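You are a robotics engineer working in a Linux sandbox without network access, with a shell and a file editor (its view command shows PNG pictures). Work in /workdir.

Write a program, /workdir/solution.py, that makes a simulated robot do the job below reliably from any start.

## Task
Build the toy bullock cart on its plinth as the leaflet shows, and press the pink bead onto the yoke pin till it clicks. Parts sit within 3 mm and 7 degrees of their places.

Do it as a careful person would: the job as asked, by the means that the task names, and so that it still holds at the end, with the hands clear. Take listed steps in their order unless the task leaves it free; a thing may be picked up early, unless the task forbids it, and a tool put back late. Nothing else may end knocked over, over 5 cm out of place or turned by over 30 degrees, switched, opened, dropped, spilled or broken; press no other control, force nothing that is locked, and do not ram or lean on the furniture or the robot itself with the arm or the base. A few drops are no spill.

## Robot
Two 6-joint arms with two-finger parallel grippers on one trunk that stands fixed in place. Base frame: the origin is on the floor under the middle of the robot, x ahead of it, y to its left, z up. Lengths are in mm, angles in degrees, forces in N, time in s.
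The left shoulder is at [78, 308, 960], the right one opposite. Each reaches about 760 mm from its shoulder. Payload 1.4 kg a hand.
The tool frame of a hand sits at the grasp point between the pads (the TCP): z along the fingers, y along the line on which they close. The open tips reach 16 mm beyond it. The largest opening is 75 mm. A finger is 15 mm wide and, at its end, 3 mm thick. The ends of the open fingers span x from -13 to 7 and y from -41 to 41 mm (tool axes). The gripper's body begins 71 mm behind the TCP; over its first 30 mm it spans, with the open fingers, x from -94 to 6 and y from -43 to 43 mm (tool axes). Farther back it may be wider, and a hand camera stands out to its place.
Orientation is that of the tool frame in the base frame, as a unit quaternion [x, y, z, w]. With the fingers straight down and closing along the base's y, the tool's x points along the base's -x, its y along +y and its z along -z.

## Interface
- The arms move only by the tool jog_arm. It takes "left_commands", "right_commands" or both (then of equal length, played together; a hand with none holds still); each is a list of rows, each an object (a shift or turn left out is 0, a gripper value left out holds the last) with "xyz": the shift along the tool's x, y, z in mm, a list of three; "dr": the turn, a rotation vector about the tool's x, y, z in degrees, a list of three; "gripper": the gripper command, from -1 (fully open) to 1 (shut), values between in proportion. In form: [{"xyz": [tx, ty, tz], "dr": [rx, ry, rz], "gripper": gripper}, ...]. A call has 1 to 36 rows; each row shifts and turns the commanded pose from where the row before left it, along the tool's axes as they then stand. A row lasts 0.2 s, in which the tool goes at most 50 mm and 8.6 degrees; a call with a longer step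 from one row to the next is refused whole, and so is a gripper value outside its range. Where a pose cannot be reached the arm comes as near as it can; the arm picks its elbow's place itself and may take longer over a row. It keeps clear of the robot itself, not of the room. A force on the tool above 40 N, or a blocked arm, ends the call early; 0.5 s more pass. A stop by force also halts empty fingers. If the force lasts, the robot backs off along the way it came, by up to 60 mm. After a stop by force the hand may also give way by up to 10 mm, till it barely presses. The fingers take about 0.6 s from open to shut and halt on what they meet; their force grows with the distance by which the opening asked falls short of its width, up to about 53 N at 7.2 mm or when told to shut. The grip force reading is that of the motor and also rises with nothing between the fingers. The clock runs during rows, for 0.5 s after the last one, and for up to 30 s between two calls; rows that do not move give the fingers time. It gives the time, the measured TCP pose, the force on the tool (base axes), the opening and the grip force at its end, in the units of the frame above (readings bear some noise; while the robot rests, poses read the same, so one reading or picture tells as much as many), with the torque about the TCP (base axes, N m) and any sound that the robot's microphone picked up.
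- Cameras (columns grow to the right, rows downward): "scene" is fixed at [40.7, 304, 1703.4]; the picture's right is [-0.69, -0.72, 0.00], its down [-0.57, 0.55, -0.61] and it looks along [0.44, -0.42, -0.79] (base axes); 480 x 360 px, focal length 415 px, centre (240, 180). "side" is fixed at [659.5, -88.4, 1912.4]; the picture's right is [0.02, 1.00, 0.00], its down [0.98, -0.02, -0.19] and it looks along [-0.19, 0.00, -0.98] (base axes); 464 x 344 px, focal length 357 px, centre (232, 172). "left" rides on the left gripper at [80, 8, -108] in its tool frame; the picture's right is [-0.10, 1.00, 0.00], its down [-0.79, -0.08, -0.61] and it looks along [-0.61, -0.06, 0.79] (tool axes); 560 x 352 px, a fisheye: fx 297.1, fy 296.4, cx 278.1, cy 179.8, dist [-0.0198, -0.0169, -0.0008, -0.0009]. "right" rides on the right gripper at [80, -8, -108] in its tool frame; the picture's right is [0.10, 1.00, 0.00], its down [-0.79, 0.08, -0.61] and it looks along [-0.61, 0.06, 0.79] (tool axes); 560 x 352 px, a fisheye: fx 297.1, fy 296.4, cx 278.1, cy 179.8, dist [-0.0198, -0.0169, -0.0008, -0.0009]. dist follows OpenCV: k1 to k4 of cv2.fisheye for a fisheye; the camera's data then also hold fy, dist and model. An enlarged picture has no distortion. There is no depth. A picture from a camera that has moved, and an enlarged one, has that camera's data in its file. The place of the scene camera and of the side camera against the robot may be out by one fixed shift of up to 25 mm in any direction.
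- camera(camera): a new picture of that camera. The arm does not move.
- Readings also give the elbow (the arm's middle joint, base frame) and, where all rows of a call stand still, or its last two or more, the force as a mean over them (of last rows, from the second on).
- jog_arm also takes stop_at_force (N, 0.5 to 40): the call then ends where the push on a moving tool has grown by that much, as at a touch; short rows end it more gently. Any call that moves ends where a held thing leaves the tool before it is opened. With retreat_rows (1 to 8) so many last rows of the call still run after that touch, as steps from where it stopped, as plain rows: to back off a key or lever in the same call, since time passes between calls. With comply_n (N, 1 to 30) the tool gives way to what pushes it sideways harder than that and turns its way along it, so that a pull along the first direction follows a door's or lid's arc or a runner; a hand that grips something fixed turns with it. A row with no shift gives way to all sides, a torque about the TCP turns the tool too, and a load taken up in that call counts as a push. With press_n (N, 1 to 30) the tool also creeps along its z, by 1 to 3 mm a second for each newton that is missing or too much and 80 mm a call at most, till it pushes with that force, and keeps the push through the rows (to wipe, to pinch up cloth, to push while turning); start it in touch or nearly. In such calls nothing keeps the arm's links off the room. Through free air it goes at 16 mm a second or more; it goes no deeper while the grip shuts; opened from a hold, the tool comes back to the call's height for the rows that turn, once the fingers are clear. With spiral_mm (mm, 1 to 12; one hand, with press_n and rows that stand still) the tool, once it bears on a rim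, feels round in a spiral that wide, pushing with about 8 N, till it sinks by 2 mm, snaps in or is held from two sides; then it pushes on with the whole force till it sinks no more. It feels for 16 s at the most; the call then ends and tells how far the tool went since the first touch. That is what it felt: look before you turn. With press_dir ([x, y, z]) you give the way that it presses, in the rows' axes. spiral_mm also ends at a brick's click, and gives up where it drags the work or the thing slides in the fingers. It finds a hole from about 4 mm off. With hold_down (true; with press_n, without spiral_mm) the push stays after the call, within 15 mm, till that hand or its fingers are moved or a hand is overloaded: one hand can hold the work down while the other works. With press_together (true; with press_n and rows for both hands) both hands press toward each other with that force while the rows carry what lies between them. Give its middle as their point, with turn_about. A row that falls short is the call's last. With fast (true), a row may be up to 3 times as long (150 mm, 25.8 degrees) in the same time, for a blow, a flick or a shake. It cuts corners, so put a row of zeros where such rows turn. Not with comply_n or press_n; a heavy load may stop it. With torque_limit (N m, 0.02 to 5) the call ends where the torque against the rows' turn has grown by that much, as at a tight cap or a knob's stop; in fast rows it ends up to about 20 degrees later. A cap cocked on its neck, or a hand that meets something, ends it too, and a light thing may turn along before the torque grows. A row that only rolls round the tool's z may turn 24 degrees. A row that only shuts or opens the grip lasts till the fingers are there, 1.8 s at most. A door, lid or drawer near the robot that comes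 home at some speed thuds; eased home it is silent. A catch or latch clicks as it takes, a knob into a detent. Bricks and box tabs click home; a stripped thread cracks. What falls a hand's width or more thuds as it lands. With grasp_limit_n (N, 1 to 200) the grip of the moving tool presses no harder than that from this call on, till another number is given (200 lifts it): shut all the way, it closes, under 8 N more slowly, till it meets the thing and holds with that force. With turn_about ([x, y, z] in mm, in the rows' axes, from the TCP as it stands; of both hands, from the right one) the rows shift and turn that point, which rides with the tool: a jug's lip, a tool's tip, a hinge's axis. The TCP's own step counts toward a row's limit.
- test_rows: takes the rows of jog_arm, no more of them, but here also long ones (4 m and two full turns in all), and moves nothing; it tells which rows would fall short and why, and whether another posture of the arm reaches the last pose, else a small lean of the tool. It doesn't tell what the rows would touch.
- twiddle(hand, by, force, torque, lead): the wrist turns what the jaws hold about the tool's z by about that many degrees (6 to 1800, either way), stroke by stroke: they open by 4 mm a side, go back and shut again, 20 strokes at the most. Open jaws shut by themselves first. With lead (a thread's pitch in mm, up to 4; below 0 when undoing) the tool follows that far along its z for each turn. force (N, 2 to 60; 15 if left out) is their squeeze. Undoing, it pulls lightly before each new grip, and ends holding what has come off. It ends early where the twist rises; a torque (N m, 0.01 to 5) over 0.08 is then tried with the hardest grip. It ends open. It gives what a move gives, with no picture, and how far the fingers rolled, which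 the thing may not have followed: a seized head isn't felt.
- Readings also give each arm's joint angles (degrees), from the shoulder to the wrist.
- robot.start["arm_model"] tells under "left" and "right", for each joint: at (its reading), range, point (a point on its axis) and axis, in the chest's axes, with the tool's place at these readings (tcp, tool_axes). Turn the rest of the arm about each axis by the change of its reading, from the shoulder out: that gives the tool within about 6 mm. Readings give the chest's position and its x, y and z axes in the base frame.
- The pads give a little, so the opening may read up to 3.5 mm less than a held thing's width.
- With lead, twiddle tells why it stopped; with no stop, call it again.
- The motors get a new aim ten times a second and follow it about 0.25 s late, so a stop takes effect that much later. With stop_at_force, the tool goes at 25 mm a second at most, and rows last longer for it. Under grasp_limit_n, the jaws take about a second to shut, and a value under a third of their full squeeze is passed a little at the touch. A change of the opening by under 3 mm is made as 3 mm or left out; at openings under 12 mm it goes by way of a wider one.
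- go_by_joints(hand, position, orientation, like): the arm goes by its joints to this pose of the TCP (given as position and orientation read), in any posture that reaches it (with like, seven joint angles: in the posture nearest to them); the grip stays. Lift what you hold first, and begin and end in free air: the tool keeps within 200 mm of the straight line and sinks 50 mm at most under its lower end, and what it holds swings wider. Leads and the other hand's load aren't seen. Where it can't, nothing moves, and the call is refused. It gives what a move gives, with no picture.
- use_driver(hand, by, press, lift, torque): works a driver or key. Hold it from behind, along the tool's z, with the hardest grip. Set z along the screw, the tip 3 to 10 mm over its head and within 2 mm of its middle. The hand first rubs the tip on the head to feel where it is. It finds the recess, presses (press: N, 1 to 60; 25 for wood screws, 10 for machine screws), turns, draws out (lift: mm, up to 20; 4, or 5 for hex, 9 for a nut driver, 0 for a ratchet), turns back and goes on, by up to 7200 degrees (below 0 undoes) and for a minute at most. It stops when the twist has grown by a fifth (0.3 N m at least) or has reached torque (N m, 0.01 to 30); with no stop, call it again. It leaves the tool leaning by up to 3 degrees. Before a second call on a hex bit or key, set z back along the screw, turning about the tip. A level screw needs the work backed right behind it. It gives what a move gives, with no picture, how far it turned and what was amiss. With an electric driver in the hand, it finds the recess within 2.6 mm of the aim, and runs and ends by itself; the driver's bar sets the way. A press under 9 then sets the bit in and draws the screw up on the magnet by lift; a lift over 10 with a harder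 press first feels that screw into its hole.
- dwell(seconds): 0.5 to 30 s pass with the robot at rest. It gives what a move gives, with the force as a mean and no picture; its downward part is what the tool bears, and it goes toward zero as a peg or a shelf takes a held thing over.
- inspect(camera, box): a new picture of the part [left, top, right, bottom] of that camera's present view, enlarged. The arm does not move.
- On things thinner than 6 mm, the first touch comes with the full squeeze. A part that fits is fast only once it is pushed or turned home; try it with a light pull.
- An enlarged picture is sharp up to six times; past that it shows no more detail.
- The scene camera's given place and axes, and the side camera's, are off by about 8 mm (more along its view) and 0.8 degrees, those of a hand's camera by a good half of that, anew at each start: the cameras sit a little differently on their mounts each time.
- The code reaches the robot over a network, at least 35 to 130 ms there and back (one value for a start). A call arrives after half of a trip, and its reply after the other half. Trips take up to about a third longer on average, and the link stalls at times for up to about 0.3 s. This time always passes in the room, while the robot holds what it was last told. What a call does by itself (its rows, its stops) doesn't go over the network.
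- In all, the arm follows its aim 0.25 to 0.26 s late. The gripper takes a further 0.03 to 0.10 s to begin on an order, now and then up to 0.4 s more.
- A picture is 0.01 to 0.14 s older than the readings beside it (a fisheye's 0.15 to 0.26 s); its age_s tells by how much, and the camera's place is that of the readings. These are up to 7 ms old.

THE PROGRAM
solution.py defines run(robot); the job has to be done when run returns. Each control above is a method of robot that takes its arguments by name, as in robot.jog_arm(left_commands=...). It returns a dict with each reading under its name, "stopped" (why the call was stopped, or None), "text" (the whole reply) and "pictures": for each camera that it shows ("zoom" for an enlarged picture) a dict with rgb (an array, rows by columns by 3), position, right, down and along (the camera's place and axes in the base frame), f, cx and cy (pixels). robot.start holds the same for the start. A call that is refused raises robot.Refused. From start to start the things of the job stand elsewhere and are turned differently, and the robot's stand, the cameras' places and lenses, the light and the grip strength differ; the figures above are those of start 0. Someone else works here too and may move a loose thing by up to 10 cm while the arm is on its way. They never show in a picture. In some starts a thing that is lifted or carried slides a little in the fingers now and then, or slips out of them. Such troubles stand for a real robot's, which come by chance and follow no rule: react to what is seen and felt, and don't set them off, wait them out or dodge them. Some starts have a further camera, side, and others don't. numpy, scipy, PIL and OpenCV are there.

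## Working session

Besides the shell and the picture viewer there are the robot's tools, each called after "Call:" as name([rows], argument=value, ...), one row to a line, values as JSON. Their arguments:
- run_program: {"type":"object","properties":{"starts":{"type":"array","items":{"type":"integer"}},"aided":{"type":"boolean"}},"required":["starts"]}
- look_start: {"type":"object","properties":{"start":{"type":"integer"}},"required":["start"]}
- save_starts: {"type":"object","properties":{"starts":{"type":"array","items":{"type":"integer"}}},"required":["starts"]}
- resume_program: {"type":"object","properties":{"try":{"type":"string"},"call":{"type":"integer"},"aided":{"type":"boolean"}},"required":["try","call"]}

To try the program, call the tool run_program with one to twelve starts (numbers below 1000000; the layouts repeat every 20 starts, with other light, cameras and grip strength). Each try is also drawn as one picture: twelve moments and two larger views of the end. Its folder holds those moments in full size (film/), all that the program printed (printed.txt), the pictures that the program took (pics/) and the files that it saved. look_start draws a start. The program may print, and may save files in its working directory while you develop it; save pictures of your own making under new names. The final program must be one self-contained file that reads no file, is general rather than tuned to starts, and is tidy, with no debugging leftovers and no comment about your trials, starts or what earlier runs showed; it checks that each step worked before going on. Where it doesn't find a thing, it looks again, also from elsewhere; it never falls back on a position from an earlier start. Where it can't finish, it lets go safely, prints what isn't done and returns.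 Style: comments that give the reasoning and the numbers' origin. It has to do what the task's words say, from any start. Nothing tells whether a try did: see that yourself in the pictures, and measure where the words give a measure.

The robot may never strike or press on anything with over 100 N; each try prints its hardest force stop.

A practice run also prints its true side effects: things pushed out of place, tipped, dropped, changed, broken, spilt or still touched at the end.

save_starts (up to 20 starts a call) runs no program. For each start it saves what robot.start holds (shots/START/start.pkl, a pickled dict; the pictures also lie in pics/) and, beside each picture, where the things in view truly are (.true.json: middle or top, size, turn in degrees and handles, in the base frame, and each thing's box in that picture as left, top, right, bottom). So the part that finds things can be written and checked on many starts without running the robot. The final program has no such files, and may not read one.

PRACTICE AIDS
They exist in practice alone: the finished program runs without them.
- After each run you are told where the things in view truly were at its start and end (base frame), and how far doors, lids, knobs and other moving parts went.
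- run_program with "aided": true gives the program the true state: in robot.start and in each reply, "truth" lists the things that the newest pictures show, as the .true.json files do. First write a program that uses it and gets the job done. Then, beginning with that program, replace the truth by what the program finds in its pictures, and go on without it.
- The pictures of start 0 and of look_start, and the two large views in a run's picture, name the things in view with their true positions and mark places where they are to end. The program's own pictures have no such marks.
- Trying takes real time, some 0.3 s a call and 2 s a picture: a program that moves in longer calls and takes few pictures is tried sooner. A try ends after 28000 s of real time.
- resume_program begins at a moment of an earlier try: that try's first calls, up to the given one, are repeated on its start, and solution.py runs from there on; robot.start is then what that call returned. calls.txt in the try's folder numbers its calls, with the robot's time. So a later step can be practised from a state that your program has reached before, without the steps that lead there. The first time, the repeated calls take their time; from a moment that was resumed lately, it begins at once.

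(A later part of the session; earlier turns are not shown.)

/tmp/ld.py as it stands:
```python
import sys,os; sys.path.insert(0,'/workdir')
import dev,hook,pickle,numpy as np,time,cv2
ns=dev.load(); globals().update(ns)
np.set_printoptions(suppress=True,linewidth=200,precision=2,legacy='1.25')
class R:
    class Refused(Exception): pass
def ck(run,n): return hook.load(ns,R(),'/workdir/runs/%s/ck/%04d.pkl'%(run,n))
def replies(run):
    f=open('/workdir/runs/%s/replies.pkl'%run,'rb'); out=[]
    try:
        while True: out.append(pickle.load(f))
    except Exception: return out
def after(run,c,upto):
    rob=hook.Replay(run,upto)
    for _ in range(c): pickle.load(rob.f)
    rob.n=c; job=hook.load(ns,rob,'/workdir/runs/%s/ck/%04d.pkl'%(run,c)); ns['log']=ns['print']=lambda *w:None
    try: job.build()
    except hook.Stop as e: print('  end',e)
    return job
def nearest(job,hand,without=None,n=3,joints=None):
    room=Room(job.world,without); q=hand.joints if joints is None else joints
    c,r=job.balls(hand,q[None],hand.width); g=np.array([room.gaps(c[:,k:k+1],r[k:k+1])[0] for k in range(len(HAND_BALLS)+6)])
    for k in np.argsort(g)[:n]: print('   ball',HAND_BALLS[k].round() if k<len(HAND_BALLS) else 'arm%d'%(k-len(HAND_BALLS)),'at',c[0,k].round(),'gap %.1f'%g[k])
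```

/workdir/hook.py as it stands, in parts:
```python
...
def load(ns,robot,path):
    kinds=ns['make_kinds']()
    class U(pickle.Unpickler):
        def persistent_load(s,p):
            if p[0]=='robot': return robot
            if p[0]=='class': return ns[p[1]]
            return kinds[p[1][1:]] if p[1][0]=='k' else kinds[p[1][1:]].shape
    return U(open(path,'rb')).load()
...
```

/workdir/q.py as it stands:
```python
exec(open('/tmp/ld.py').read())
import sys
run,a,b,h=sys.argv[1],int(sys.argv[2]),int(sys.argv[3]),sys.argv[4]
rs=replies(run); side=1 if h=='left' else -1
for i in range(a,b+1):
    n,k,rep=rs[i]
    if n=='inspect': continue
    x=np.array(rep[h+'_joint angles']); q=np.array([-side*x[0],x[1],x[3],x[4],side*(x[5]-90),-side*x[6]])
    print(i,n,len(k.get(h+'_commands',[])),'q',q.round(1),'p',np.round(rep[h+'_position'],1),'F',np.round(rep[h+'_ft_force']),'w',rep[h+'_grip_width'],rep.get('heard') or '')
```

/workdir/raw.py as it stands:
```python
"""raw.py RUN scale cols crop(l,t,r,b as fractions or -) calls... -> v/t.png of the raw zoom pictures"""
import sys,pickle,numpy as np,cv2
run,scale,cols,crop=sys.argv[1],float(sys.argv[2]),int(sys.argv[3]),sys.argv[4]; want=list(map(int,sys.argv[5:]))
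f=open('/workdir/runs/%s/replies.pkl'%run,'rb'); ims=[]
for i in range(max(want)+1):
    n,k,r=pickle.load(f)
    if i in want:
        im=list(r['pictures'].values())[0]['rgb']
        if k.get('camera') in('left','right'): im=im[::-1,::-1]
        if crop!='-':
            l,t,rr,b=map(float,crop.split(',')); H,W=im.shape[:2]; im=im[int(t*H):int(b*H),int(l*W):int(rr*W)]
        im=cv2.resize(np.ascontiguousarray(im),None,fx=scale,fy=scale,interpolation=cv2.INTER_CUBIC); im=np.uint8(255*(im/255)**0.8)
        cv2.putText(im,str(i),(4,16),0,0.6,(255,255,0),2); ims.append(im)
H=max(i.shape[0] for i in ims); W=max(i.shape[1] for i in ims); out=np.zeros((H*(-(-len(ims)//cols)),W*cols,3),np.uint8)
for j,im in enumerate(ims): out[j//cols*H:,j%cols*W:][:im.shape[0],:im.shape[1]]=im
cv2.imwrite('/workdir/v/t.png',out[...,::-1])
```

```bash
cd /workdir && awk -F'[][ ]' '$2>=255 && $2<=520' runs/034_start61/log.txt | grep -v "trim\| led \|views\|rooms\|opening" | cut -c1-200 | head -170
```

```text
[255 485/776]     look right j0 bed 0.73 wheel 0.76
[255 485/776]    miss [[0.59, 0.53, 26.53]] was [[0.2, 0.9, 26.2]] [-1.2 -6.5 -0.9] sd [0.29 0.35 0.2 ]
[255 485/776]    lane [[-1.0, -0.4, 25.8], [-6.8, 0.3, 25.4]] tilt 8.9
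[258 491/785]    lane [[0.1, -0.5, 29.8], [0.4, -0.7, 29.8]] tilt 0.6
[259 493/788]    slid [[1.87, 1.66, 12.55]] lane [[0.9, 0.8, 11.9], [1.3, 0.7, 11.9]] lag [-0.4 -1.   0.6 -0.3  0.7 -0.5]
[260 493/791]     look left j0 bed 0.69 wheel 0.83
[260 493/791]    miss [[-0.48, 0.19, 10.72]] was [[3.1, 1.0, 12.2]] [-1.2  2.3 -1.3] sd [0.43 0.62 0.3 ]
[261 493/793]     look right j0 bed 0.69 wheel 0.75
[261 493/793]    miss [[-0.5, 0.29, 10.75]] was [[-0.5, 0.2, 10.7]] [-1.1  2.4 -1.4] sd [0.28 0.37 0.18]
[261 493/793]    lane [[-2.1, -0.7, 9.9], [-2.2, -0.2, 9.9]] tilt 0.7
[264 499/801]    lane [[0.3, -0.9, 11.2], [0.1, -0.6, 11.2]] tilt 0.6
[265 500/803]    slid [[0.91, 1.46, 0.62]] lane [[-0.2, 0.6, -0.2], [-0.1, 0.5, -0.2]] lag [-0.5 -1.3  0.7 -0.5  1.1 -0.7]
[266 500/805]     look left j0 bed 0.69 wheel 0.82
[266 500/805]    miss [[-0.1, 0.18, 0.82]] was [[1.4, 0.8, 0.2]] [-0.7  1.2 -1.7] sd [0.43 0.64 0.28]
[267 500/808]     look right j0 bed 0.66 wheel 0.77
[267 500/808]    miss [[-0.4, 0.63, 0.95]] was [[-0.1, 0.2, 0.8]] [-0.4  1.6 -1.5] sd [0.28 0.37 0.17]
[270 505/814]     look left j0 bed 0.71 wheel 0.81
[270 505/814]    miss [[-0.25, 0.01, 0.82]] was [[-0.0, 0.0, 0.9]] [-0.6 -0.1 -1.5] sd [5.24 9.87 0.56]
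[271 505/817]     look right j0 bed 0.70 wheel 0.75
[271 505/817]    miss [[-0.34, 0.18, 0.68]] was [[-0.3, 0.0, 0.8]] [-0.4 -0.   0.6] sd [0.92 1.61 0.38]
[271 505/817] CHECKPOINT 271 5
[271 505/817]    tightness [0.7]
[271 505/817] pick linchpin left cost 5.6 direct w 11.8 at [439. 185. 777.] z [ 0.35  0.37 -0.86] grasp [ 7. -0. 21.] q [-25.  34. 110.  23.  32. -68.]
[273 513/824]     look left j1 linch 0.58
[273 513/825]     find linchpin True (array([450., 196., 761.]), array([-0.68, -0.72, -0.11])) ['474 0.54 30', '465 0.51 25']
[273 513/831]    tightness [4.7, 6.2]
[273 513/831] pick linchpin left cost 18.2 direct w 11.8 at [442. 187. 772.] z [ 0.35  0.37 -0.86] grasp [12. -0. 14.] q [-24.  35. 109.  23.  29. -65.]
[275 521/839]     look left j0 linch 0.54
[275 521/840]     find linchpin True (array([452., 197., 760.]), array([-0.66, -0.74, -0.1 ])) ['511 0.55 31', '486 0.55 31']
[277 525/846]     look left j0 linch 0.54
[285 535/860]     look left j0 linch 0.49
[287 538/864]   grasp error [1.5 0.2 3.1] [-1.5  1.4 -1.8]
[288 540/866]   width 10.8
[289 542/869] fit linchpin at [467.  28. 804.] z [-0.12 -0.9  -0.43] q [-12.  59.  83.  32. -63. -93.]
[290 547/878] TROUBLE the linchpin slipped out of the left hand
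[292 552/886]     look left j0 bed 0.69 wheel 0.75 wheel 0.67 bullo 0.75 bullo 0.75 linch 0.14 plint 0.73
[292 552/886] CHECKPOINT 292 5
[294 557/893]     look left j0 
[294 557/894]     find linchpin True (array([437., 191., 770.]), array([-0.02,  0.06, -1.  ])) ['442 0.66 44', '353 0.47 15']
[294 557/897]    tightness [1.5]
[294 557/897] pick linchpin left cost 28.2 via w 11.8 at [433. 201. 774.] z [ 0.24 -0.73 -0.64] grasp [ -0. -11.   1.] q [ -1.  33. 122.   5. -47.  65.]
[296 566/906]     look left j1 linch 0.51
[296 566/907]     find linchpin True (array([436., 197., 771.]), array([-0.02,  0.13, -0.99])) ['582 0.53 30', '423 0.47 22']
[298 571/913]     look left j0 linch 0.55
[301 575/919]     look left j0 linch 0.48
[301 575/919]   grasp error [-0.4 -0.2 -0.2] [-0.6  0.8 -2.3]
[302 578/922]   width 0.0
[302 578/922] TROUBLE the fingers closed to 0 mm on the linchpin, not to 12 mm
[306 586/934]     look left j0 bed 0.70 wheel 0.75 wheel 0.77 bullo 0.77 bullo 0.76 plint 0.80
[306 586/934] CHECKPOINT 306 5
[308 590/939]     look left j0 
[308 590/940]     find linchpin True (array([439., 187., 769.]), array([ 0.03, -0.05,  1.  ])) ['379 0.73 58', '395 0.59 37']
[308 590/941]    tightness [0.0]
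[308 590/941] pick linchpin left cost 2.5 direct w 11.8 at [440. 187. 785.] z [-0.05 -0.05 -1.  ] grasp [ 1.  1. 20.] q [-11.  38.  99.  43.   0. -91.]
[310 598/948]     look left j0 linch 0.81
[312 600/952]     look left j0 linch 0.81
[323 614/967]     look left j0 linch 0.82
[325 617/969]   grasp error [-0.2  0.5 -0. ] [-1.   0.7  1.5]
[326 619/971]   width 10.3
[327 620/973] fit linchpin at [348.  14. 802.] z [ 0.07  0.04 -1.  ] q [-55.  33. 100.  45.   6. 105.]
[329 624/977] TROUBLE the linchpin slipped out of the left hand
[331 628/986]     look left j0 tray 0.17 bed 0.79 wheel 0.77 wheel 0.80 bullo 0.79 bullo 0.77 linch 0.36 plint 0.84
[331 628/986] CHECKPOINT 331 5
[331 628/986]    tightness [0.0]
[331 628/986] pick linchpin left cost 5.6 direct w 11.8 at [534. 117. 774.] z [ 0.04 -0.48 -0.87] grasp [ 2.  7. 21.] q [  -9.   57.   79.   35.  -28. -106.]
[333 632/993]     look left j0 tray 0.12 linch 0.00
[333 632/993]     find linchpin True (array([522., 140., 746.]), array([ 0.32, -0.95, -0.01])) ['449 0.57 38', '563 0.53 37']
[333 632/1001]    tightness [8.1, 9.1]
[333 632/1001] pick linchpin left cost 29.8 via w 11.8 at [521. 134. 757.] z [ 0.25  0.1  -0.96] grasp [11.  3.  9.] q [-29.  58.  75.  34.  12.  46.]
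[335 648/1015]     look left j0 linch 0.52
[335 648/1016]     find linchpin True (array([526., 129., 747.]), array([-0.45,  0.89,  0.01])) ['658 0.68 82', '658 0.68 81']
[335 648/1019]    tightness [3.5]
[335 648/1019] pick linchpin left cost 26.7 via w 11.8 at [521. 132. 760.] z [ 0.23  0.12 -0.97] grasp [13. -3.  9.] q [-28.  61.  65.  43.  13.  39.]
[337 654/1025]     look left j0 linch 0.72
[339 656/1028]     look left j0 linch 0.79
[351 671/1042]     look left j0 linch 0.77
[353 674/1044]   grasp error [-0.1 -0.6  3. ] [-0.1  1.9  2. ]
[354 676/1045]   width 10.3
[355 677/1048] put linchpin at [472. 227. 762.] up [-0.5   0.87  0.  ] z [ 0.02 -0.03 -1.  ]
[357 680/1052]     look left j0 linch 0.77
[361 685/1059]     look left j0 linch 0.55
[361 685/1060]     find linchpin True (array([472., 234., 762.]), array([-0.33,  0.93,  0.14])) ['409 0.71 63', '383 0.55 23']
[361 685/1063]    tightness [3.2]
[361 685/1063] pick linchpin left cost 10.6 direct w 11.8 at [467. 247. 773.] z [ 0.21 -0.6  -0.77] grasp [ 9. -0. 19.] q [  1.  37. 109.  20. -35.  69.]
[363 692/1070]     look left j0 linch 0.76
[365 695/1073]     look left j0 linch 0.76
[371 704/1082]   grasp error [ 0.1 -1.3  0.6] [ 0.4  4.1 -0.8]
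[372 705/1084]   width 10.3
[373 707/1086] fit linchpin at [466.  28. 802.] z [-0.11 -0.61 -0.78] q [-18.  51.  79.  45. -34. -97.]
[375 713/1094]     look left j0 bed 0.81 linch 0.72
[375 713/1094]    miss [[-2.46, -1.4, 49.51]] was [[-0.8, -7.0, 50.4]] [-2.4  2.7 -0.6] sd [0.96 0.96 1.66]
[377 718/1103]     look right j0 bed 0.69 linch 0.65
[377 718/1103]    miss [[-2.22, -1.66, 48.78]] was [[-2.7, -1.3, 49.3]] [-2.5  1.7 -0.5] sd [0.64 0.37 0.37]
[381 724/1110]     look left j0 bed 0.75 linch 0.77
[381 724/1110]    miss [[-0.47, 2.54, 20.23]] was [[1.2, 2.2, 20.1]] [0.9 0.5 0.1] sd [0.49 0.35 0.41]
[382 724/1112]     look right j0 bed 0.66 linch 0.80
[382 724/1112]    miss [[0.01, 2.26, 19.03]] was [[-0.5, 2.5, 20.2]] [0.6 0.5 0.1] sd [0.45 0.27 0.3 ]
[386 731/1119]    stabbed [[-0.39, -1.25, 0.88]] lag [ 0.4  1.1 -1.2 -0.8 -0.   0.7]
[387 731/1121]     look left j0 bed 0.79 linch 0.73
[387 731/1121]    miss [[-0.16, -0.48, 1.88]] was [[-1.0, -1.2, 0.9]] [-1.2  1.5 -0.4] sd [0.65 0.62 0.8 ]
[388 731/1123]     look right j0 bed 0.63 linch 0.79
[388 731/1123]    miss [[0.35, -0.59, 1.28]] was [[-0.2, -0.5, 1.9]] [-0.9  1.  -0.4] sd [0.55 0.43 0.34]
[391 735/1128]     look left j0 bed 0.82 linch 0.78
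[391 735/1128]    miss [[0.41, -0.29, -0.12]] was [[-0.0, -0.0, 0.6]] [-1.1 -4.4 -0.4] sd [6.03 5.57 2.19]
[392 735/1130]     look right j0 bed 0.70 linch 0.81
[392 735/1130]    miss [[0.89, -0.38, -0.29]] was [[0.4, -0.3, -0.1]] [-0.8 -5.7 -0.4] sd [5.99 5.33 1.24]
[392 735/1130] CHECKPOINT 392 6
[394 740/1135]     look left j0 
[394 740/1136]     find linchpin True (array([431., 187., 765.]), array([-0.05, -0.06,  1.  ])) ['386 0.83 84', '439 0.67 48']
[394 740/1136]    tightness [0.0]
[394 740/1136] pick linchpin left cost 6.4 direct w 11.8 at [433. 188. 782.] z [-0.17 -0.16 -0.97] grasp [ 3.  3. 20.] q [ -8.  49.  85.  53. -10. -48.]
[396 744/1140]     look left j0 linch 0.83
[398 746/1143]     look left j0 linch 0.76
[401 751/1146]   grasp error [ 0.3 -0.7 -0.7] [-0.3  1.5  0.8]
[402 752/1147]   width 10.3
[403 754/1148] fit linchpin at [350.  16. 804.] z [ 0.18  0.23 -0.96] q [-58.  43.  86.  56.  17.  72.]
[404 759/1155] TROUBLE the linchpin slipped out of the left hand
[408 766/1162]     look left j0 tray 0.21 bed 0.77 wheel 0.76 wheel 0.78 bullo 0.78 bullo 0.77 plint 0.85 linch 0.78
[408 766/1162] CHECKPOINT 408 6
[410 770/1166]     look left j0 
[410 770/1167]     find linchpin True (array([425., 185., 763.]), array([0.32, 0.68, 0.66])) ['427 0.75 84', '373 0.80 80']
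[410 770/1170]    tightness [1.3]
[410 770/1170] pick linchpin left cost 12.0 direct w 11.8 at [430. 195. 778.] z [-0.29 -0.43 -0.85] grasp [ 4.  1. 22.] q [-10.  45.  91.  56. -28.  97.]
[412 781/1177]     look left j0 linch 0.48
[412 781/1178]     find linchpin True (array([422., 182., 761.]), array([0.36, 0.93, 0.03])) ['494 0.62 41', '374 0.49 20']
[412 781/1184]    tightness [4.6, 6.0]
[412 781/1184] pick linchpin left cost 20.9 direct w 11.8 at [427. 194. 773.] z [-0.2  -0.53 -0.83] grasp [11. -0. 17.] q [  1.  53.  88.  51. -28. -61.]
[414 794/1191]     look left j1 linch 0.37
[414 794/1191]     find linchpin True (array([425., 190., 769.]), array([ 0.04, -0.1 ,  0.99])) ['311 0.79 55', '343 0.57 23']
[414 794/1194]    tightness [0.0]
[414 794/1194] pick linchpin left cost 9.5 direct w 11.8 at [426. 192. 788.] z [-0.01 -0.21 -0.98] grasp [ 0.  4. 22.] q [ -5.  34. 112.  32. -12. -96.]
[416 800/1198]     look left j0 linch 0.83
[418 802/1200]     look left j0 linch 0.76
[421 807/1203]   grasp error [ 0. -0. -1.] [-0.1  0.3 -1.5]
[422 808/1204]   width 10.3
[423 810/1206] fit linchpin at [348.  14. 803.] z [ 0.19  0.23 -0.96] q [-59.  42.  87.  55.  18.  75.]
[425 812/1208] TROUBLE the linchpin slipped out of the left hand
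[427 816/1214]     look left j0 tray 0.16 bed 0.76 wheel 0.75 wheel 0.80 bullo 0.79 bullo 0.79 plint 0.83 linch 0.79
[427 816/1214] CHECKPOINT 427 6
[429 820/1218]     look left j0 
[429 820/1218]     find linchpin True (array([421., 187., 768.]), array([ 0.01, -0.08,  1.  ])) ['346 0.81 74', '413 0.73 70']
[429 820/1221]    tightness [0.0]
[429 820/1221] pick linchpin right cost 10.1 direct w 11.8 at [415. 180. 783.] z [ 0.45  0.54 -0.71] grasp [-6. -6. 19.] q [54. 56. 77.  1. -2.  6.]
[432 836/1230]     look right j0 linch 0.57
[432 836/1231]     find linchpin True (array([421., 186., 766.]), array([0.01, 0.01, 1.  ])) ['296 0.56 21', '120 0.47 11']
[434 840/1233]     look right j0 linch 0.64
[437 843/1236]     look right j0 linch 0.61
[447 856/1244]     look right j0 linch 0.65
[449 859/1246]   grasp error [-0.6  0.8  0.9] [ 0.5  1.  -3.5]
[450 860/1247] TROUBLE a move of the right arm ended early: stopped in row 3 (right hand): the held thing left the tool; the commanded pose is now the measured one
[454 869/1256]     look right j0 bed 0.72 wheel 0.78 wheel 0.75 bullo 0.79 bullo 0.74 plint 0.71 linch 0.81
[454 869/1256]    unsure linchpin 0.81 [[0.2, 1.1, 0.6]] 6
[456 876/1261]     look left j0 plint 0.84 linch 0.81
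[456 876/1261] CHECKPOINT 456 6
[458 879/1265]     look left j0 
[458 879/1266]     find linchpin True (array([422., 191., 764.]), array([ 0.02, -0.06,  1.  ])) ['440 0.82 86', '372 0.80 73']
[458 879/1269]    tightness [0.2]
[458 879/1269] pick linchpin left cost 11.3 direct w 11.8 at [420. 198. 779.] z [ 0.17 -0.59 -0.79] grasp [-2.  7. 18.] q [ -7.  29. 124.  11. -35.  65.]
[460 889/1274]     look left j0 linch 0.78
[462 892/1277]     look left j0 linch 0.77
[465 896/1279]   grasp error [-1.1  0.  -0.6] [-0.3  0.   1.3]
[466 898/1280]   width 11.0
[468 901/1283] TROUBLE the linchpin slipped out of the left hand
[472 907/1289]     look right j0 bed 0.75 wheel 0.71 wheel 0.73 bullo 0.77 bullo 0.78 plint 0.63 linch 0.80
[472 907/1289] CHECKPOINT 472 6
[474 911/1293]     look left j0 
[474 911/1294]     find linchpin True (array([417., 188., 768.]), array([ 0.02, -0.09,  1.  ])) ['492 0.79 89', '472 0.56 39']
[474 911/1297]    tightness [0.0]
[474 911/1297] pick linchpin right cost 14.3 direct w 11.8 at [411. 180. 783.] z [ 0.45  0.55 -0.7 ] grasp [-6. -6. 19.] q [54. 57. 75.  2. -1.  6.]
[477 925/1305]     look right j0 linch 0.60
```

```bash
cd /workdir && python raw.py 034_start61 0.62 4 - 273 277 294 301 310 323 394 398 410 416 429 462 && python q.py 034_start61 286 292 left | cut -c1-150; python q.py 034_start61 324 331 left | cut -c1-150; python q.py 034_start61 400 406 left | cut -c1-150;  python q.py 034_start61 420 427 left | cut -c1-150
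```

```text
286 jog_arm 4 q [-23.2  35.  108.5  23.4  29.2 -63.9] p [446.6 185.  778.2] F [-0. -1.  2.] w 37.9 
287 jog_arm 3 q [-23.3  35.1 108.5  23.4  29.3 -63.9] p [446.6 184.8 778.2] F [-0. -1.  2.] w 37.9 
288 jog_arm 3 q [-23.3  35.1 108.5  23.   29.3 -63.6] p [447.  184.7 777.8] F [-2. -0.  0.] w 10.8 
289 jog_arm 6 q [-23.3  32.7 106.8  29.2  28.7 -63.1] p [440.5 185.6 796.4] F [ 1. -1. -8.] w 10.8 
290 jog_arm 0 q [-23.4  31.4 106.2  30.5  28.6 -63.5] p [442.7 183.3 807.6] F [-0. -0.  1.] w 0.0 
291 jog_arm 9 q [-49.5  21.4  98.6  36.   12.6 -75.6] p [346.8 -44.8 906.1] F [-0.  1. -2.] w 74.9 
324 jog_arm 4 q [ -9.1  39.7 100.9  38.4  -6.1 -86. ] p [437.2 177.4 777.4] F [-3.  1. -1.] w 37.7 
325 jog_arm 4 q [ -9.1  39.7 100.5  38.3  -5.9 -86.7] p [440.5 177.7 778.6] F [ 0.  0. -1.] w 37.7 
326 jog_arm 3 q [ -9.1  39.7 100.5  38.4  -5.8 -86.6] p [440.2 177.7 778.6] F [ 0.  0. -0.] w 10.3 
327 jog_arm 6 q [ -9.1  37.2  98.9  45.   -4.4 -86.9] p [432.  182.7 798.8] F [ 0. -0. -9.] w 10.6 
328 jog_arm 33 q [-13.   34.5  97.6  45.6  -4.3 -71. ] p [424.9 160.5 820.6] F [2. 0. 0.] w 0.0 
329 dwell 0 q [-13.   34.5  97.6  45.6  -4.3 -71. ] p [424.9 160.5 820.6] F [1. 0. 0.] w 0.0 
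330 jog_arm 10 q [-18.4  40.   88.   40.  -44.2 -66.6] p [429.1  24.4 893.8] F [-1. -0.  0.] w 74.9 
400 jog_arm 4 q [ -8.   51.   83.5  54.  -10.7 -47.3] p [425.9 185.3 772.8] F [-4.  0. -1.] w 37.9 
401 jog_arm 4 q [ -8.   51.   83.3  53.9 -10.2 -48.6] p [428.1 185.8 772.8] F [ 3.  0. -0.] w 37.9 
402 jog_arm 3 q [ -8.   51.   83.3  53.9 -10.2 -48.6] p [428.1 185.7 772.8] F [-3.  0. -1.] w 10.3 
403 jog_arm 6 q [ -8.   48.9  82.3  57.5  -9.1 -48.1] p [426.7 189.2 791.5] F [ 0. -1. -5.] w 11.0 
404 jog_arm 0 q [ -8.1  47.4  81.7  59.5  -9.5 -48.3] p [426.5 187.3 805.3] F [-1. -0. -2.] w 0.0 
405 jog_arm 3 q [ -8.2  47.5  82.6  58.7  -9.4 -48.3] p [424.1 187.3 801. ] F [ 0. -1.  2.] w 13.0 
406 jog_arm 7 q [ -7.6  47.2  76.7  67.   -9.  -46.9] p [425.6 193.2 828.7] F [-0. -2. -3.] w 13.0 
420 jog_arm 4 q [ -4.9  34.9 111.3  31.  -12.8 -95.9] p [424.7 189.  780.1] F [ 2. -0. -1.] w 37.9 
421 jog_arm 3 q [ -5.   35.3 111.3  30.9 -13.2 -95.3] p [422.9 187.5 778.4] F [ 4.  0. -1.] w 37.9 
422 jog_arm 3 q [ -5.   35.3 111.3  30.7 -13.2 -94.8] p [423.2 187.3 778.2] F [ 1. -0. -0.] w 10.3 
423 jog_arm 6 q [ -5.1  31.8 110.5  36.4 -11.7 -94. ] p [416.1 191.3 799.5] F [ 1.  0. -7.] w 10.8 
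424 jog_arm 31 q [ -5.7  30.6 109.6  37.7 -12.4 -92.3] p [418.  185.3 810.9] F [-2.  1. -2.] w 0.0 
425 dwell 0 q [ -5.6  30.6 109.6  37.6 -12.4 -92.2] p [417.7 185.7 810.4] F [ 0. -0. -0.] w 0.0 
426 jog_arm 8 q [-15.7  45.6  84.   48.2 -50.  -75.4] p [432.3  34.1 886.2] F [-7.  0.  1.] w 74.9 
```

View /workdir/v/t.png

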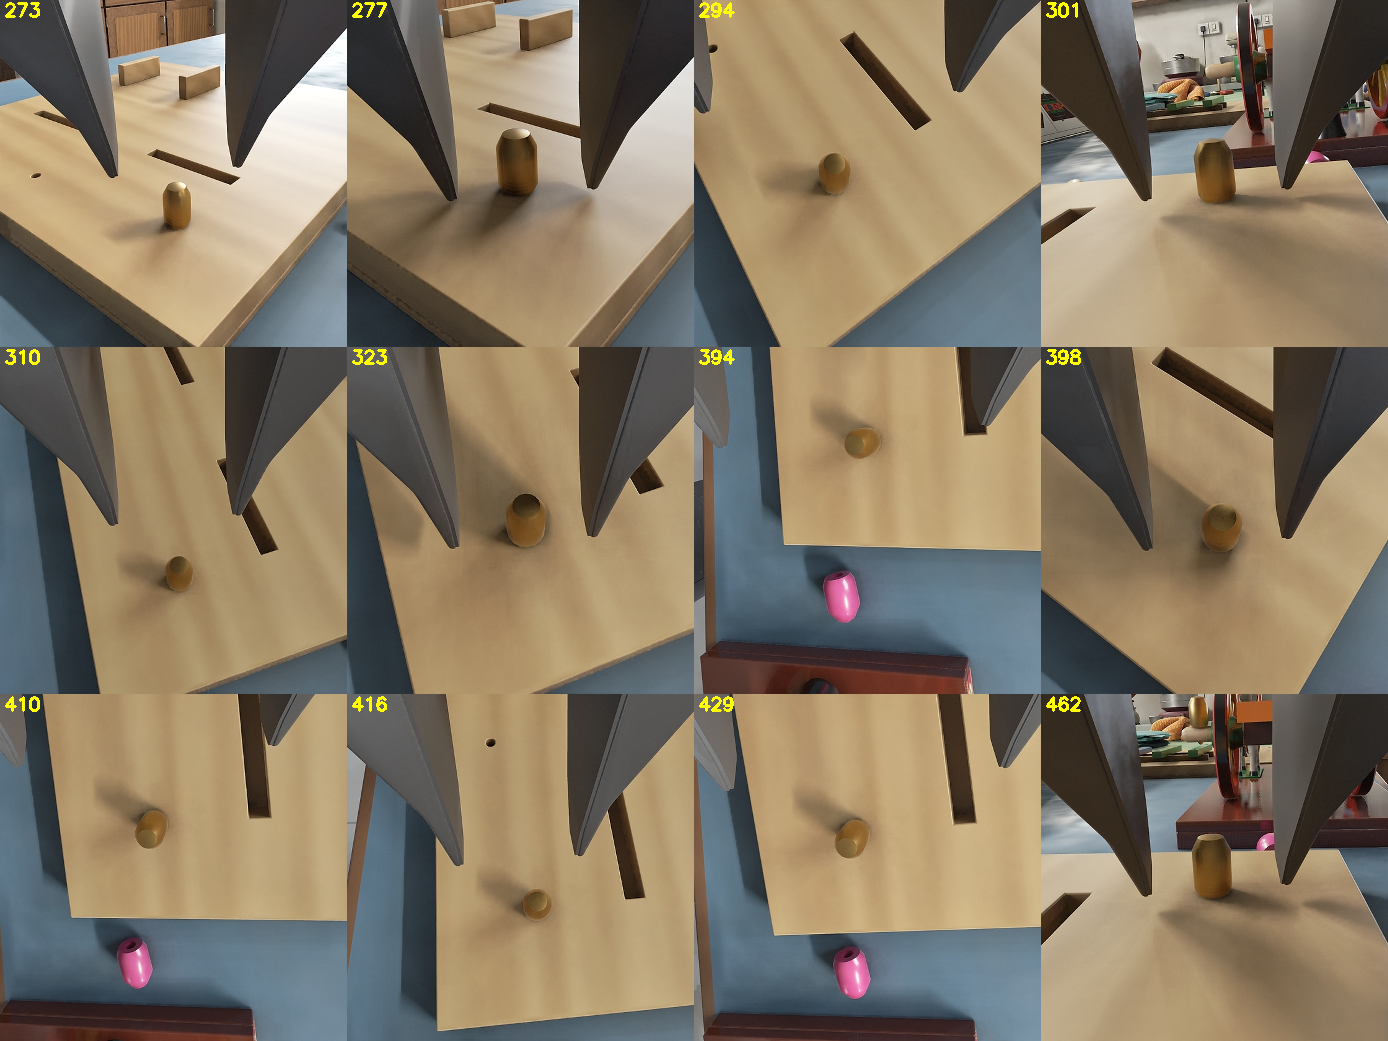

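```bash
cd /workdir && python - <<'E'
import json,glob,numpy as np
for s in range(20):
    seen={}
    for f in glob.glob(f'shots/{s}/pics/*.true.json')+glob.glob(f'shots/{s}/*.true.json'):
        d=json.load(open(f))
        items=d if isinstance(d,list) else d.get('things',d)
        for t in items:
            key=(t['name'],tuple(np.round(t.get('middle',t.get('top')))))
            seen[key]=t
    print(s,[(k[0][:9],[int(v) for v in k[1]]) for k in seen if 'linch' in k[0] or 'churn' in k[0] or 'driver' in k[0] or 'bead' in k[0]])
print(list(seen.values())[0])
E
```

```text
AttributeError: 'NoneType' object has no attribute 'rint'

The above exception was the direct cause of the following exception:

Traceback (most recent call last):
  File "<stdin>", line 8, in <module>
TypeError: loop of ufunc does not support argument 0 of type NoneType which has no callable rint method
```

```bash
cd /workdir && awk -F'[][ ]' '$2>=477 && $2<=700' runs/034_start61/log.txt | grep  "TROUBLE\|unsure\|pick\|fit \|put \|held up\|blocked" | cut -c1-200 | head -70; python q.py 034_start61 498 514 left | cut -c1-150
```

```text
[488 942/1316]       nudge blocked [-0.1  1.4  0.  -0.1  0.   0. ]
[497 953/1325] TROUBLE the linchpin slipped out of the right hand
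[501 965/1342] pick linchpin left cost 12.1 direct w 11.8 at [414. 194. 786.] z [ 0.21 -0.59 -0.78] grasp [-5.  8. 19.] q [ -6.  29. 125.   7. -37.  62.]
[511 983/1355] TROUBLE a move of the left arm ended early: stopped in row 3 (left hand): the force on the tool passed its limit at 40 N (the readings are from after the stop); the commanded pose is no
[511 983/1355] TROUBLE giving up on linchpin
[513 987/1367] pick driver right cost 11.7 via w 21.7 at [ 362. -300.  765.] z [-0.01 -0.   -1.  ] grasp [12. -0. 31.] q [  1.  33. 114.  32.   0.  -3.]
[522 1009/1380] put driver at [ 514. -386.  767.] up [-0.5  -0.87  0.  ] z [ 0.02 -0.01 -1.  ]
[528 1019/1392] pick driver right cost 3.8 direct w 21.7 at [ 497. -417.  777.] z [ 0.3   0.51 -0.8 ] grasp [ 9. -0. 38.] q [-32.  56.  83.  43.  35.  86.]
[538 1038/1405] fit driver at [408.   1. 816.] z [ 0.32  0.74 -0.59] q [ 33.  20. 124. -12.  27. -25.]
[556 1065/1445] pick churn right cost 13.4 via w 27.0 at [ 349. -360.  764.] z [ 0.14 -0.01 -0.99] grasp [12. -0. 14.] q [-10.  25. 126.  19.   1.  -7.]
[566 1086/1458] put churn at [ 499. -384.  771.] up [-0.5  -0.86 -0.14] z [ 0.09  0.11 -0.99]
[572 1096/1468] pick churn right cost 5.2 direct w 27.0 at [ 494. -409.  777.] z [ 0.4   0.57 -0.72] grasp [ 9. -0. 21.] q [-33.  55.  91.  33.  43.  91.]
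[584 1117/1484] fit churn at [403.  46. 815.] z [ 0.74 -0.32 -0.6 ] q [ 59.  44.  84.  39. -55.  74.]
[611 1171/1549] TROUBLE the wheel seems to have left its place
[616 1186/1559]    unsure wheel 0.77 [[-0.1, -0.3, 3.6]] 0
[619 1200/1568]    unsure wheel 0.77 [[0.5, -0.1, 3.6]] 0
[621 1204/1571]    unsure wheel 0.7 [[0.5, -0.2, 3.6]] 0
[623 1209/1576]    unsure wheel 0.75 [[-0.2, 0.2, 3.4]] 0
[625 1215/1581]    unsure wheel 0.76 [[0.6, -0.1, 3.4]] 0
[625 1215/1582] pick yellow stake right cost 0.5 direct w 11.2 at [ 439. -239.  798.] z [ 0.02 -0.08 -1.  ] grasp [-0.  1. 42.] q [ 18.  34. 104.  40.  -5. -94.]
[634 1231/1594] fit yellow stake at [384.  20. 815.] z [ 0.08 -0.07 -0.99] q [ 53.  46.  69.  66.  -7. -91.]
[653 1262/1637] TROUBLE the wheel seems to have left its place
[655 1269/1643]    unsure wheel 0.79 [[0.1, 0.3, 2.5]] 1
[658 1278/1649]    unsure wheel 0.73 [[0.5, -0.2, 3.3]] 0
[661 1290/1657]    unsure wheel 0.75 [[0.5, -0.1, 3.3]] 0
[663 1297/1664]    unsure wheel 0.74 [[0.7, 0.0, 3.4]] 0
[665 1301/1667]    unsure wheel 0.77 [[0.6, 0.0, 3.1]] 1
[665 1301/1668] pick yellow stake right cost 1.4 direct w 11.2 at [ 497. -337.  797.] z [ 0.12  0.27 -0.95] grasp [-1. -2. 42.] q [ -5.  43.  87.  43.  17. -71.]
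[680 1323/1684] fit yellow stake at [429.  22. 816.] z [ 0.19  0.25 -0.95] q [ 41.  47.  64.  51.   3. -14.]
498 jog_arm 0 q [75.2 -4.3 95.  79.8  0.1  0.4] p [ 121.6  534.  1035.8] F [ 0. -0.  0.] w 74.6 
500 jog_arm 20 q [ -2.9  39.   90.2  51.9 -21.6 -16. ] p [422.8 208.7 833.8] F [-3.  0.  0.] w 74.6 
502 jog_arm 14 q [ -1.1  22.  125.5  18.2 -37.7  67.9] p [400.9 224.1 803. ] F [ 3. -1. -1.] w 37.7 
504 jog_arm 9 q [ -5.5  26.5 126.8   5.4 -34.3  61.5] p [418.7 203.  779.3] F [-3.  1.  2.] w 37.7 
506 jog_arm 4 q [ -6.2  27.5 126.8   4.7 -34.3  61.5] p [416.7 198.7 774. ] F [ 1.  0. -3.] w 37.7 
507 jog_arm 4 q [ -6.1  26.8 126.8   4.9 -34.6  61.5] p [418.4 198.8 778.2] F [-1. -0.  1.] w 37.7 
508 jog_arm 3 q [ -6.   27.6 126.8   4.8 -34.9  61.6] p [416.3 198.9 773.8] F [ 1. -0. -2.] w 37.7 
509 jog_arm 4 q [ -6.   27.2 126.9   4.7 -35.3  62.3] p [417.7 197.6 776.6] F [-0.  0.  2.] w 37.7 
511 jog_arm 3 q [ -5.7  27.1 126.9   5.2 -34.8  62.3] p [417.3 201.1 776.5] F [1. 1. 0.] w 0.0 
512 jog_arm 3 q [ -5.7  27.1 126.9   5.2 -34.8  62.3] p [417.3 201.  776.5] F [-0.  1. -0.] w 13.0 
513 jog_arm 8 q [ -1.2  20.1 126.4  15.7 -36.1  67.8] p [409.7 227.3 810.7] F [ 0. -1. -4.] w 13.0 
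514 jog_arm 0 q [ -1.1  20.  126.2  15.8 -36.2  67.9] p [410.8 227.9 811.8] F [ 1. -1. -2.] w 13.0 
```

```bash
cd /workdir && ls shots/1 shots/1/pics; python - <<'E'
import json,glob,numpy as np
for s in range(20):
    seen={}
    for f in glob.glob(f'shots/{s}/**/*.true.json',recursive=True):
        d=json.load(open(f))
        items=d if isinstance(d,list) else d.get('things',d)
        for t in items:
            p=[v for k,v in t.items() if k.startswith(('middle','top','centre'))]
            if s==0 and not seen: print(t)
            key=(t['name'],tuple(np.round(p[0])) if p else ())
            seen[key]=t
    print(s,[(k[0][:9],[int(v) for v in k[1]]) for k in seen if 'linch' in k[0] or 'churn' in k[0] or 'driver' in k[0] or 'bead' in k[0]])
E
```

```text
shots/1:
pics
start.pkl

shots/1/pics:
000_left.json
000_left.png
000_left.true.json
000_right.json
000_right.png
000_right.true.json
000_scene.json
000_scene.png
000_scene.true.json
000_side.json
000_side.png
000_side.true.json
{'name': 'cart plinth', 'centre': [581.0, -77.0, 777.0], 'size': [276.0, 128.0, 75.0], 'yaw': -90.0, 'tilt': 0, 'foot_top_z': [740.0, 815.0], 'box': [194, 203, 282, 246]}
0 [('brass lin', [542, 373, 755]), ('brass lin', [416, 55, 755]), ('toy milk ', [359, -366, 753])]
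1 [('brass lin', [442, 191, 761]), ('brass lin', [537, 113, 755]), ('toy milk ', [349, -358, 752])]
2 [('brass lin', [386, 473, 755]), ('brass lin', [490, 464, 755]), ('toy milk ', [449, -499, 753])]
3 [('brass lin', [503, 370, 755]), ('brass lin', [469, 56, 755]), ('toy milk ', [695, -544, 768])]
4 [('brass lin', [421, 424, 746]), ('brass lin', [377, 110, 746]), ('toy milk ', [455, -385, 775])]
5 [('brass lin', [529, 416, 755]), ('brass lin', [445, 373, 755]), ('toy milk ', [604, -495, 768])]
6 [('brass lin', [396, 226, 755]), ('brass lin', [529, 372, 746]), ('toy milk ', [362, -357, 753])]
7 [('brass lin', [385, 380, 760]), ('brass lin', [505, 472, 755]), ('toy milk ', [415, -341, 775])]
8 [('brass lin', [358, 173, 755]), ('brass lin', [335, 407, 746]), ('toy milk ', [386, -328, 775])]
9 [('brass lin', [481, 214, 755]), ('brass lin', [462, 517, 755]), ('toy milk ', [251, -246, 753])]
10 [('brass lin', [409, 205, 755]), ('brass lin', [373, 522, 755]), ('toy milk ', [421, -287, 775])]
11 [('brass lin', [525, 80, 746]), ('brass lin', [428, 372, 760]), ('toy milk ', [399, -441, 775])]
12 [('brass lin', [348, 467, 755]), ('brass lin', [304, 470, 755]), ('toy milk ', [239, -261, 752])]
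13 [('brass lin', [484, 464, 755]), ('brass lin', [423, 474, 755]), ('toy milk ', [420, -440, 768])]
14 [('brass lin', [382, 327, 746]), ('brass lin', [405, 470, 755]), ('toy milk ', [460, -335, 775])]
15 [('brass lin', [492, 206, 755]), ('brass lin', [481, 547, 746]), ('toy milk ', [451, -280, 775])]
16 [('brass lin', [339, 393, 760]), ('brass lin', [325, 159, 755]), ('toy milk ', [253, -366, 753])]
17 [('brass lin', [299, 282, 755]), ('brass lin', [309, 163, 755]), ('toy milk ', [370, -485, 753])]
18 [('brass lin', [501, 539, 746]), ('brass lin', [402, 362, 760]), ('toy milk ', [350, -304, 752])]
19 [('brass lin', [397, 335, 755]), ('brass lin', [404, 422, 755]), ('toy milk ', [348, -249, 752])]
```

```bash
cd /workdir && python - <<'E'
import json,glob,numpy as np
for s in range(20):
    seen={}
    for f in glob.glob(f'shots/{s}/**/*.true.json',recursive=True):
        d=json.load(open(f))
        items=d if isinstance(d,list) else d.get('things',d)
        for t in items:
            seen[(t['name'],tuple(t['centre']))]=t
    if s==1:
        for t in seen.values(): print({k:v for k,v in t.items() if k!='box'})
    trays=[t for t in seen.values() if 'tray' in t['name'] and t['centre'][1]>0]
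    if not trays: print(s,'no tray'); continue
    tr=trays[0]; a=np.radians(tr['yaw']); R=np.array([[np.cos(a),np.sin(a)],[-np.sin(a),np.cos(a)]])
    print(s,tr['centre'],tr['yaw'],[( (R@(np.array(t['centre'][:2])-tr['centre'][:2])).round().tolist(),t['centre'][2],t['tilt']) for t in seen.values() if 'linch' in t['name']])
E
```

```text
0 no tray
{'name': 'cart plinth', 'centre': [547.0, -51.0, 777.0], 'size': [276.0, 128.0, 75.0], 'yaw': -168.0, 'tilt': 0, 'foot_top_z': [740.0, 815.0]}
{'name': 'brass linchpin', 'centre': [442.0, 191.0, 761.0], 'size': [12.0, 12.0, 30.0], 'yaw': -15.0, 'tilt': 5, 'foot_top_z': [746.0, 777.0]}
{'name': 'cart side rail', 'centre': [550.0, -269.0, 768.0], 'size': [112.0, 12.0, 8.0], 'yaw': -85.0, 'tilt': 0, 'foot_top_z': [764.0, 772.0]}
{'name': 'cart wheel', 'centre': [492.0, 226.0, 785.0], 'size': [83.0, 83.0, 20.0], 'yaw': -86.0, 'tilt': 90, 'foot_top_z': [743.0, 828.0]}
{'name': 'cart wheel', 'centre': [484.0, 350.0, 785.0], 'size': [83.0, 83.0, 20.0], 'yaw': -86.0, 'tilt': 90, 'foot_top_z': [743.0, 828.0]}
{'name': 'brass linchpin', 'centre': [537.0, 113.0, 755.0], 'size': [12.0, 12.0, 30.0], 'yaw': -44.0, 'tilt': 2, 'foot_top_z': [740.0, 771.0]}
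{'name': 'cart side rail', 'centre': [594.0, -266.0, 768.0], 'size': [112.0, 12.0, 8.0], 'yaw': -85.0, 'tilt': 0, 'foot_top_z': [764.0, 772.0]}
{'name': 'red cart stake', 'centre': [446.0, -286.0, 777.0], 'size': [12.0, 12.0, 61.0], 'yaw': 95.0, 'tilt': 0, 'foot_top_z': [747.0, 808.0]}
{'name': 'wooden bullock', 'centre': [702.0, -401.0, 798.0], 'size': [108.0, 28.0, 85.0], 'yaw': -39.0, 'tilt': 0, 'foot_top_z': [756.0, 841.0]}
{'name': 'yellow cart stake', 'centre': [442.0, -236.0, 777.0], 'size': [12.0, 12.0, 61.0], 'yaw': 95.0, 'tilt': 0, 'foot_top_z': [747.0, 808.0]}
{'name': 'red cart stake', 'centre': [450.0, -336.0, 777.0], 'size': [12.0, 12.0, 61.0], 'yaw': 95.0, 'tilt': 0, 'foot_top_z': [747.0, 808.0]}
{'name': 'red cart stake', 'centre': [491.0, -232.0, 777.0], 'size': [12.0, 12.0, 61.0], 'yaw': 95.0, 'tilt': 0, 'foot_top_z': [747.0, 808.0]}
{'name': 'cart bed', 'centre': [603.0, 295.0, 782.0], 'size': [234.0, 142.0, 42.0], 'yaw': -86.0, 'tilt': 0, 'foot_top_z': [761.0, 803.0]}
{'name': 'yellow cart stake', 'centre': [500.0, -332.0, 777.0], 'size': [12.0, 12.0, 61.0], 'yaw': 95.0, 'tilt': 0, 'foot_top_z': [747.0, 808.0]}
{'name': 'red cart stake', 'centre': [495.0, -282.0, 777.0], 'size': [12.0, 12.0, 61.0], 'yaw': 95.0, 'tilt': 0, 'foot_top_z': [747.0, 808.0]}
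{'name': 'toy milk churn', 'centre': [349.0, -358.0, 752.0], 'size': [28.0, 28.0, 56.0], 'yaw': 55.0, 'tilt': 99, 'foot_top_z': [731.0, 773.0]}
1 no tray
2 no tray
3 no tray
4 no tray
5 no tray
6 no tray
7 no tray
8 no tray
9 no tray
10 no tray
11 no tray
12 no tray
13 no tray
14 no tray
15 no tray
16 no tray
17 no tray
18 no tray
19 no tray
```

```bash
cd /workdir && python - <<'E'
import json,glob,numpy as np
for s in range(20):
    seen={}
    for f in glob.glob(f'shots/{s}/**/*.true.json',recursive=True):
        d=json.load(open(f))
        items=d if isinstance(d,list) else d.get('things',d)
        for t in items:
            seen[(t['name'],tuple(t['centre']))]=t
    w=sorted([t['centre'] for t in seen.values() if 'wheel' in t['name']],key=lambda c:c[1])
    if len(w)<2: print(s,'?'); continue
    y=np.subtract(w[1],w[0])[:2]; y/=np.linalg.norm(y); R=np.array([[y[1],-y[0]],y])
    print(s,[( (R@(np.array(t['centre'][:2])-w[0][:2])+(-50,-59.5)).round().tolist(),t['centre'][2],t['tilt']) for t in seen.values() if 'linch' in t['name']])
E
```

```text
0 [([-3.0, 158.0], 755.0, 2), ([-129.0, -160.0], 755.0, 2)]
1 [([-102.0, -91.0], 761.0, 5), ([-12.0, -175.0], 755.0, 2)]
2 [([-109.0, 158.0], 755.0, 2), ([-5.0, 148.0], 755.0, 2)]
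3 [([-42.0, 154.0], 755.0, 2), ([-76.0, -160.0], 755.0, 2)]
4 [([-126.0, 158.0], 746.0, 90), ([-170.0, -156.0], 746.0, 90)]
5 [([-72.0, 162.0], 755.0, 2), ([-157.0, 120.0], 755.0, 2)]
6 [([-154.0, 21.0], 755.0, 2), ([-17.0, 163.0], 746.0, 90)]
7 [([-110.0, 64.0], 760.0, 0), ([10.0, 156.0], 755.0, 2)]
8 [([-133.0, -187.0], 755.0, 2), ([-167.0, 46.0], 746.0, 90)]
9 [([36.0, -152.0], 755.0, 2), ([17.0, 152.0], 755.0, 2)]
10 [([-86.0, -160.0], 755.0, 2), ([-122.0, 156.0], 755.0, 2)]
11 [([21.0, -156.0], 746.0, 90), ([-76.0, 136.0], 760.0, 3)]
12 [([-97.0, 152.0], 755.0, 2), ([-141.0, 154.0], 755.0, 2)]
13 [([-61.0, 148.0], 755.0, 2), ([-122.0, 158.0], 755.0, 2)]
14 [([-165.0, 14.0], 746.0, 90), ([-142.0, 158.0], 755.0, 2)]
15 [([-49.0, -177.0], 755.0, 2), ([-87.0, 162.0], 746.0, 90)]
16 [([-110.0, 65.0], 760.0, 0), ([-113.0, -170.0], 755.0, 2)]
17 [([-146.0, -34.0], 755.0, 0), ([-136.0, -152.0], 755.0, 2)]
18 [([-52.0, 164.0], 746.0, 90), ([-142.0, -18.0], 760.0, 2)]
19 [([-148.0, 70.0], 755.0, 2), ([-141.0, 156.0], 755.0, 2)]
```

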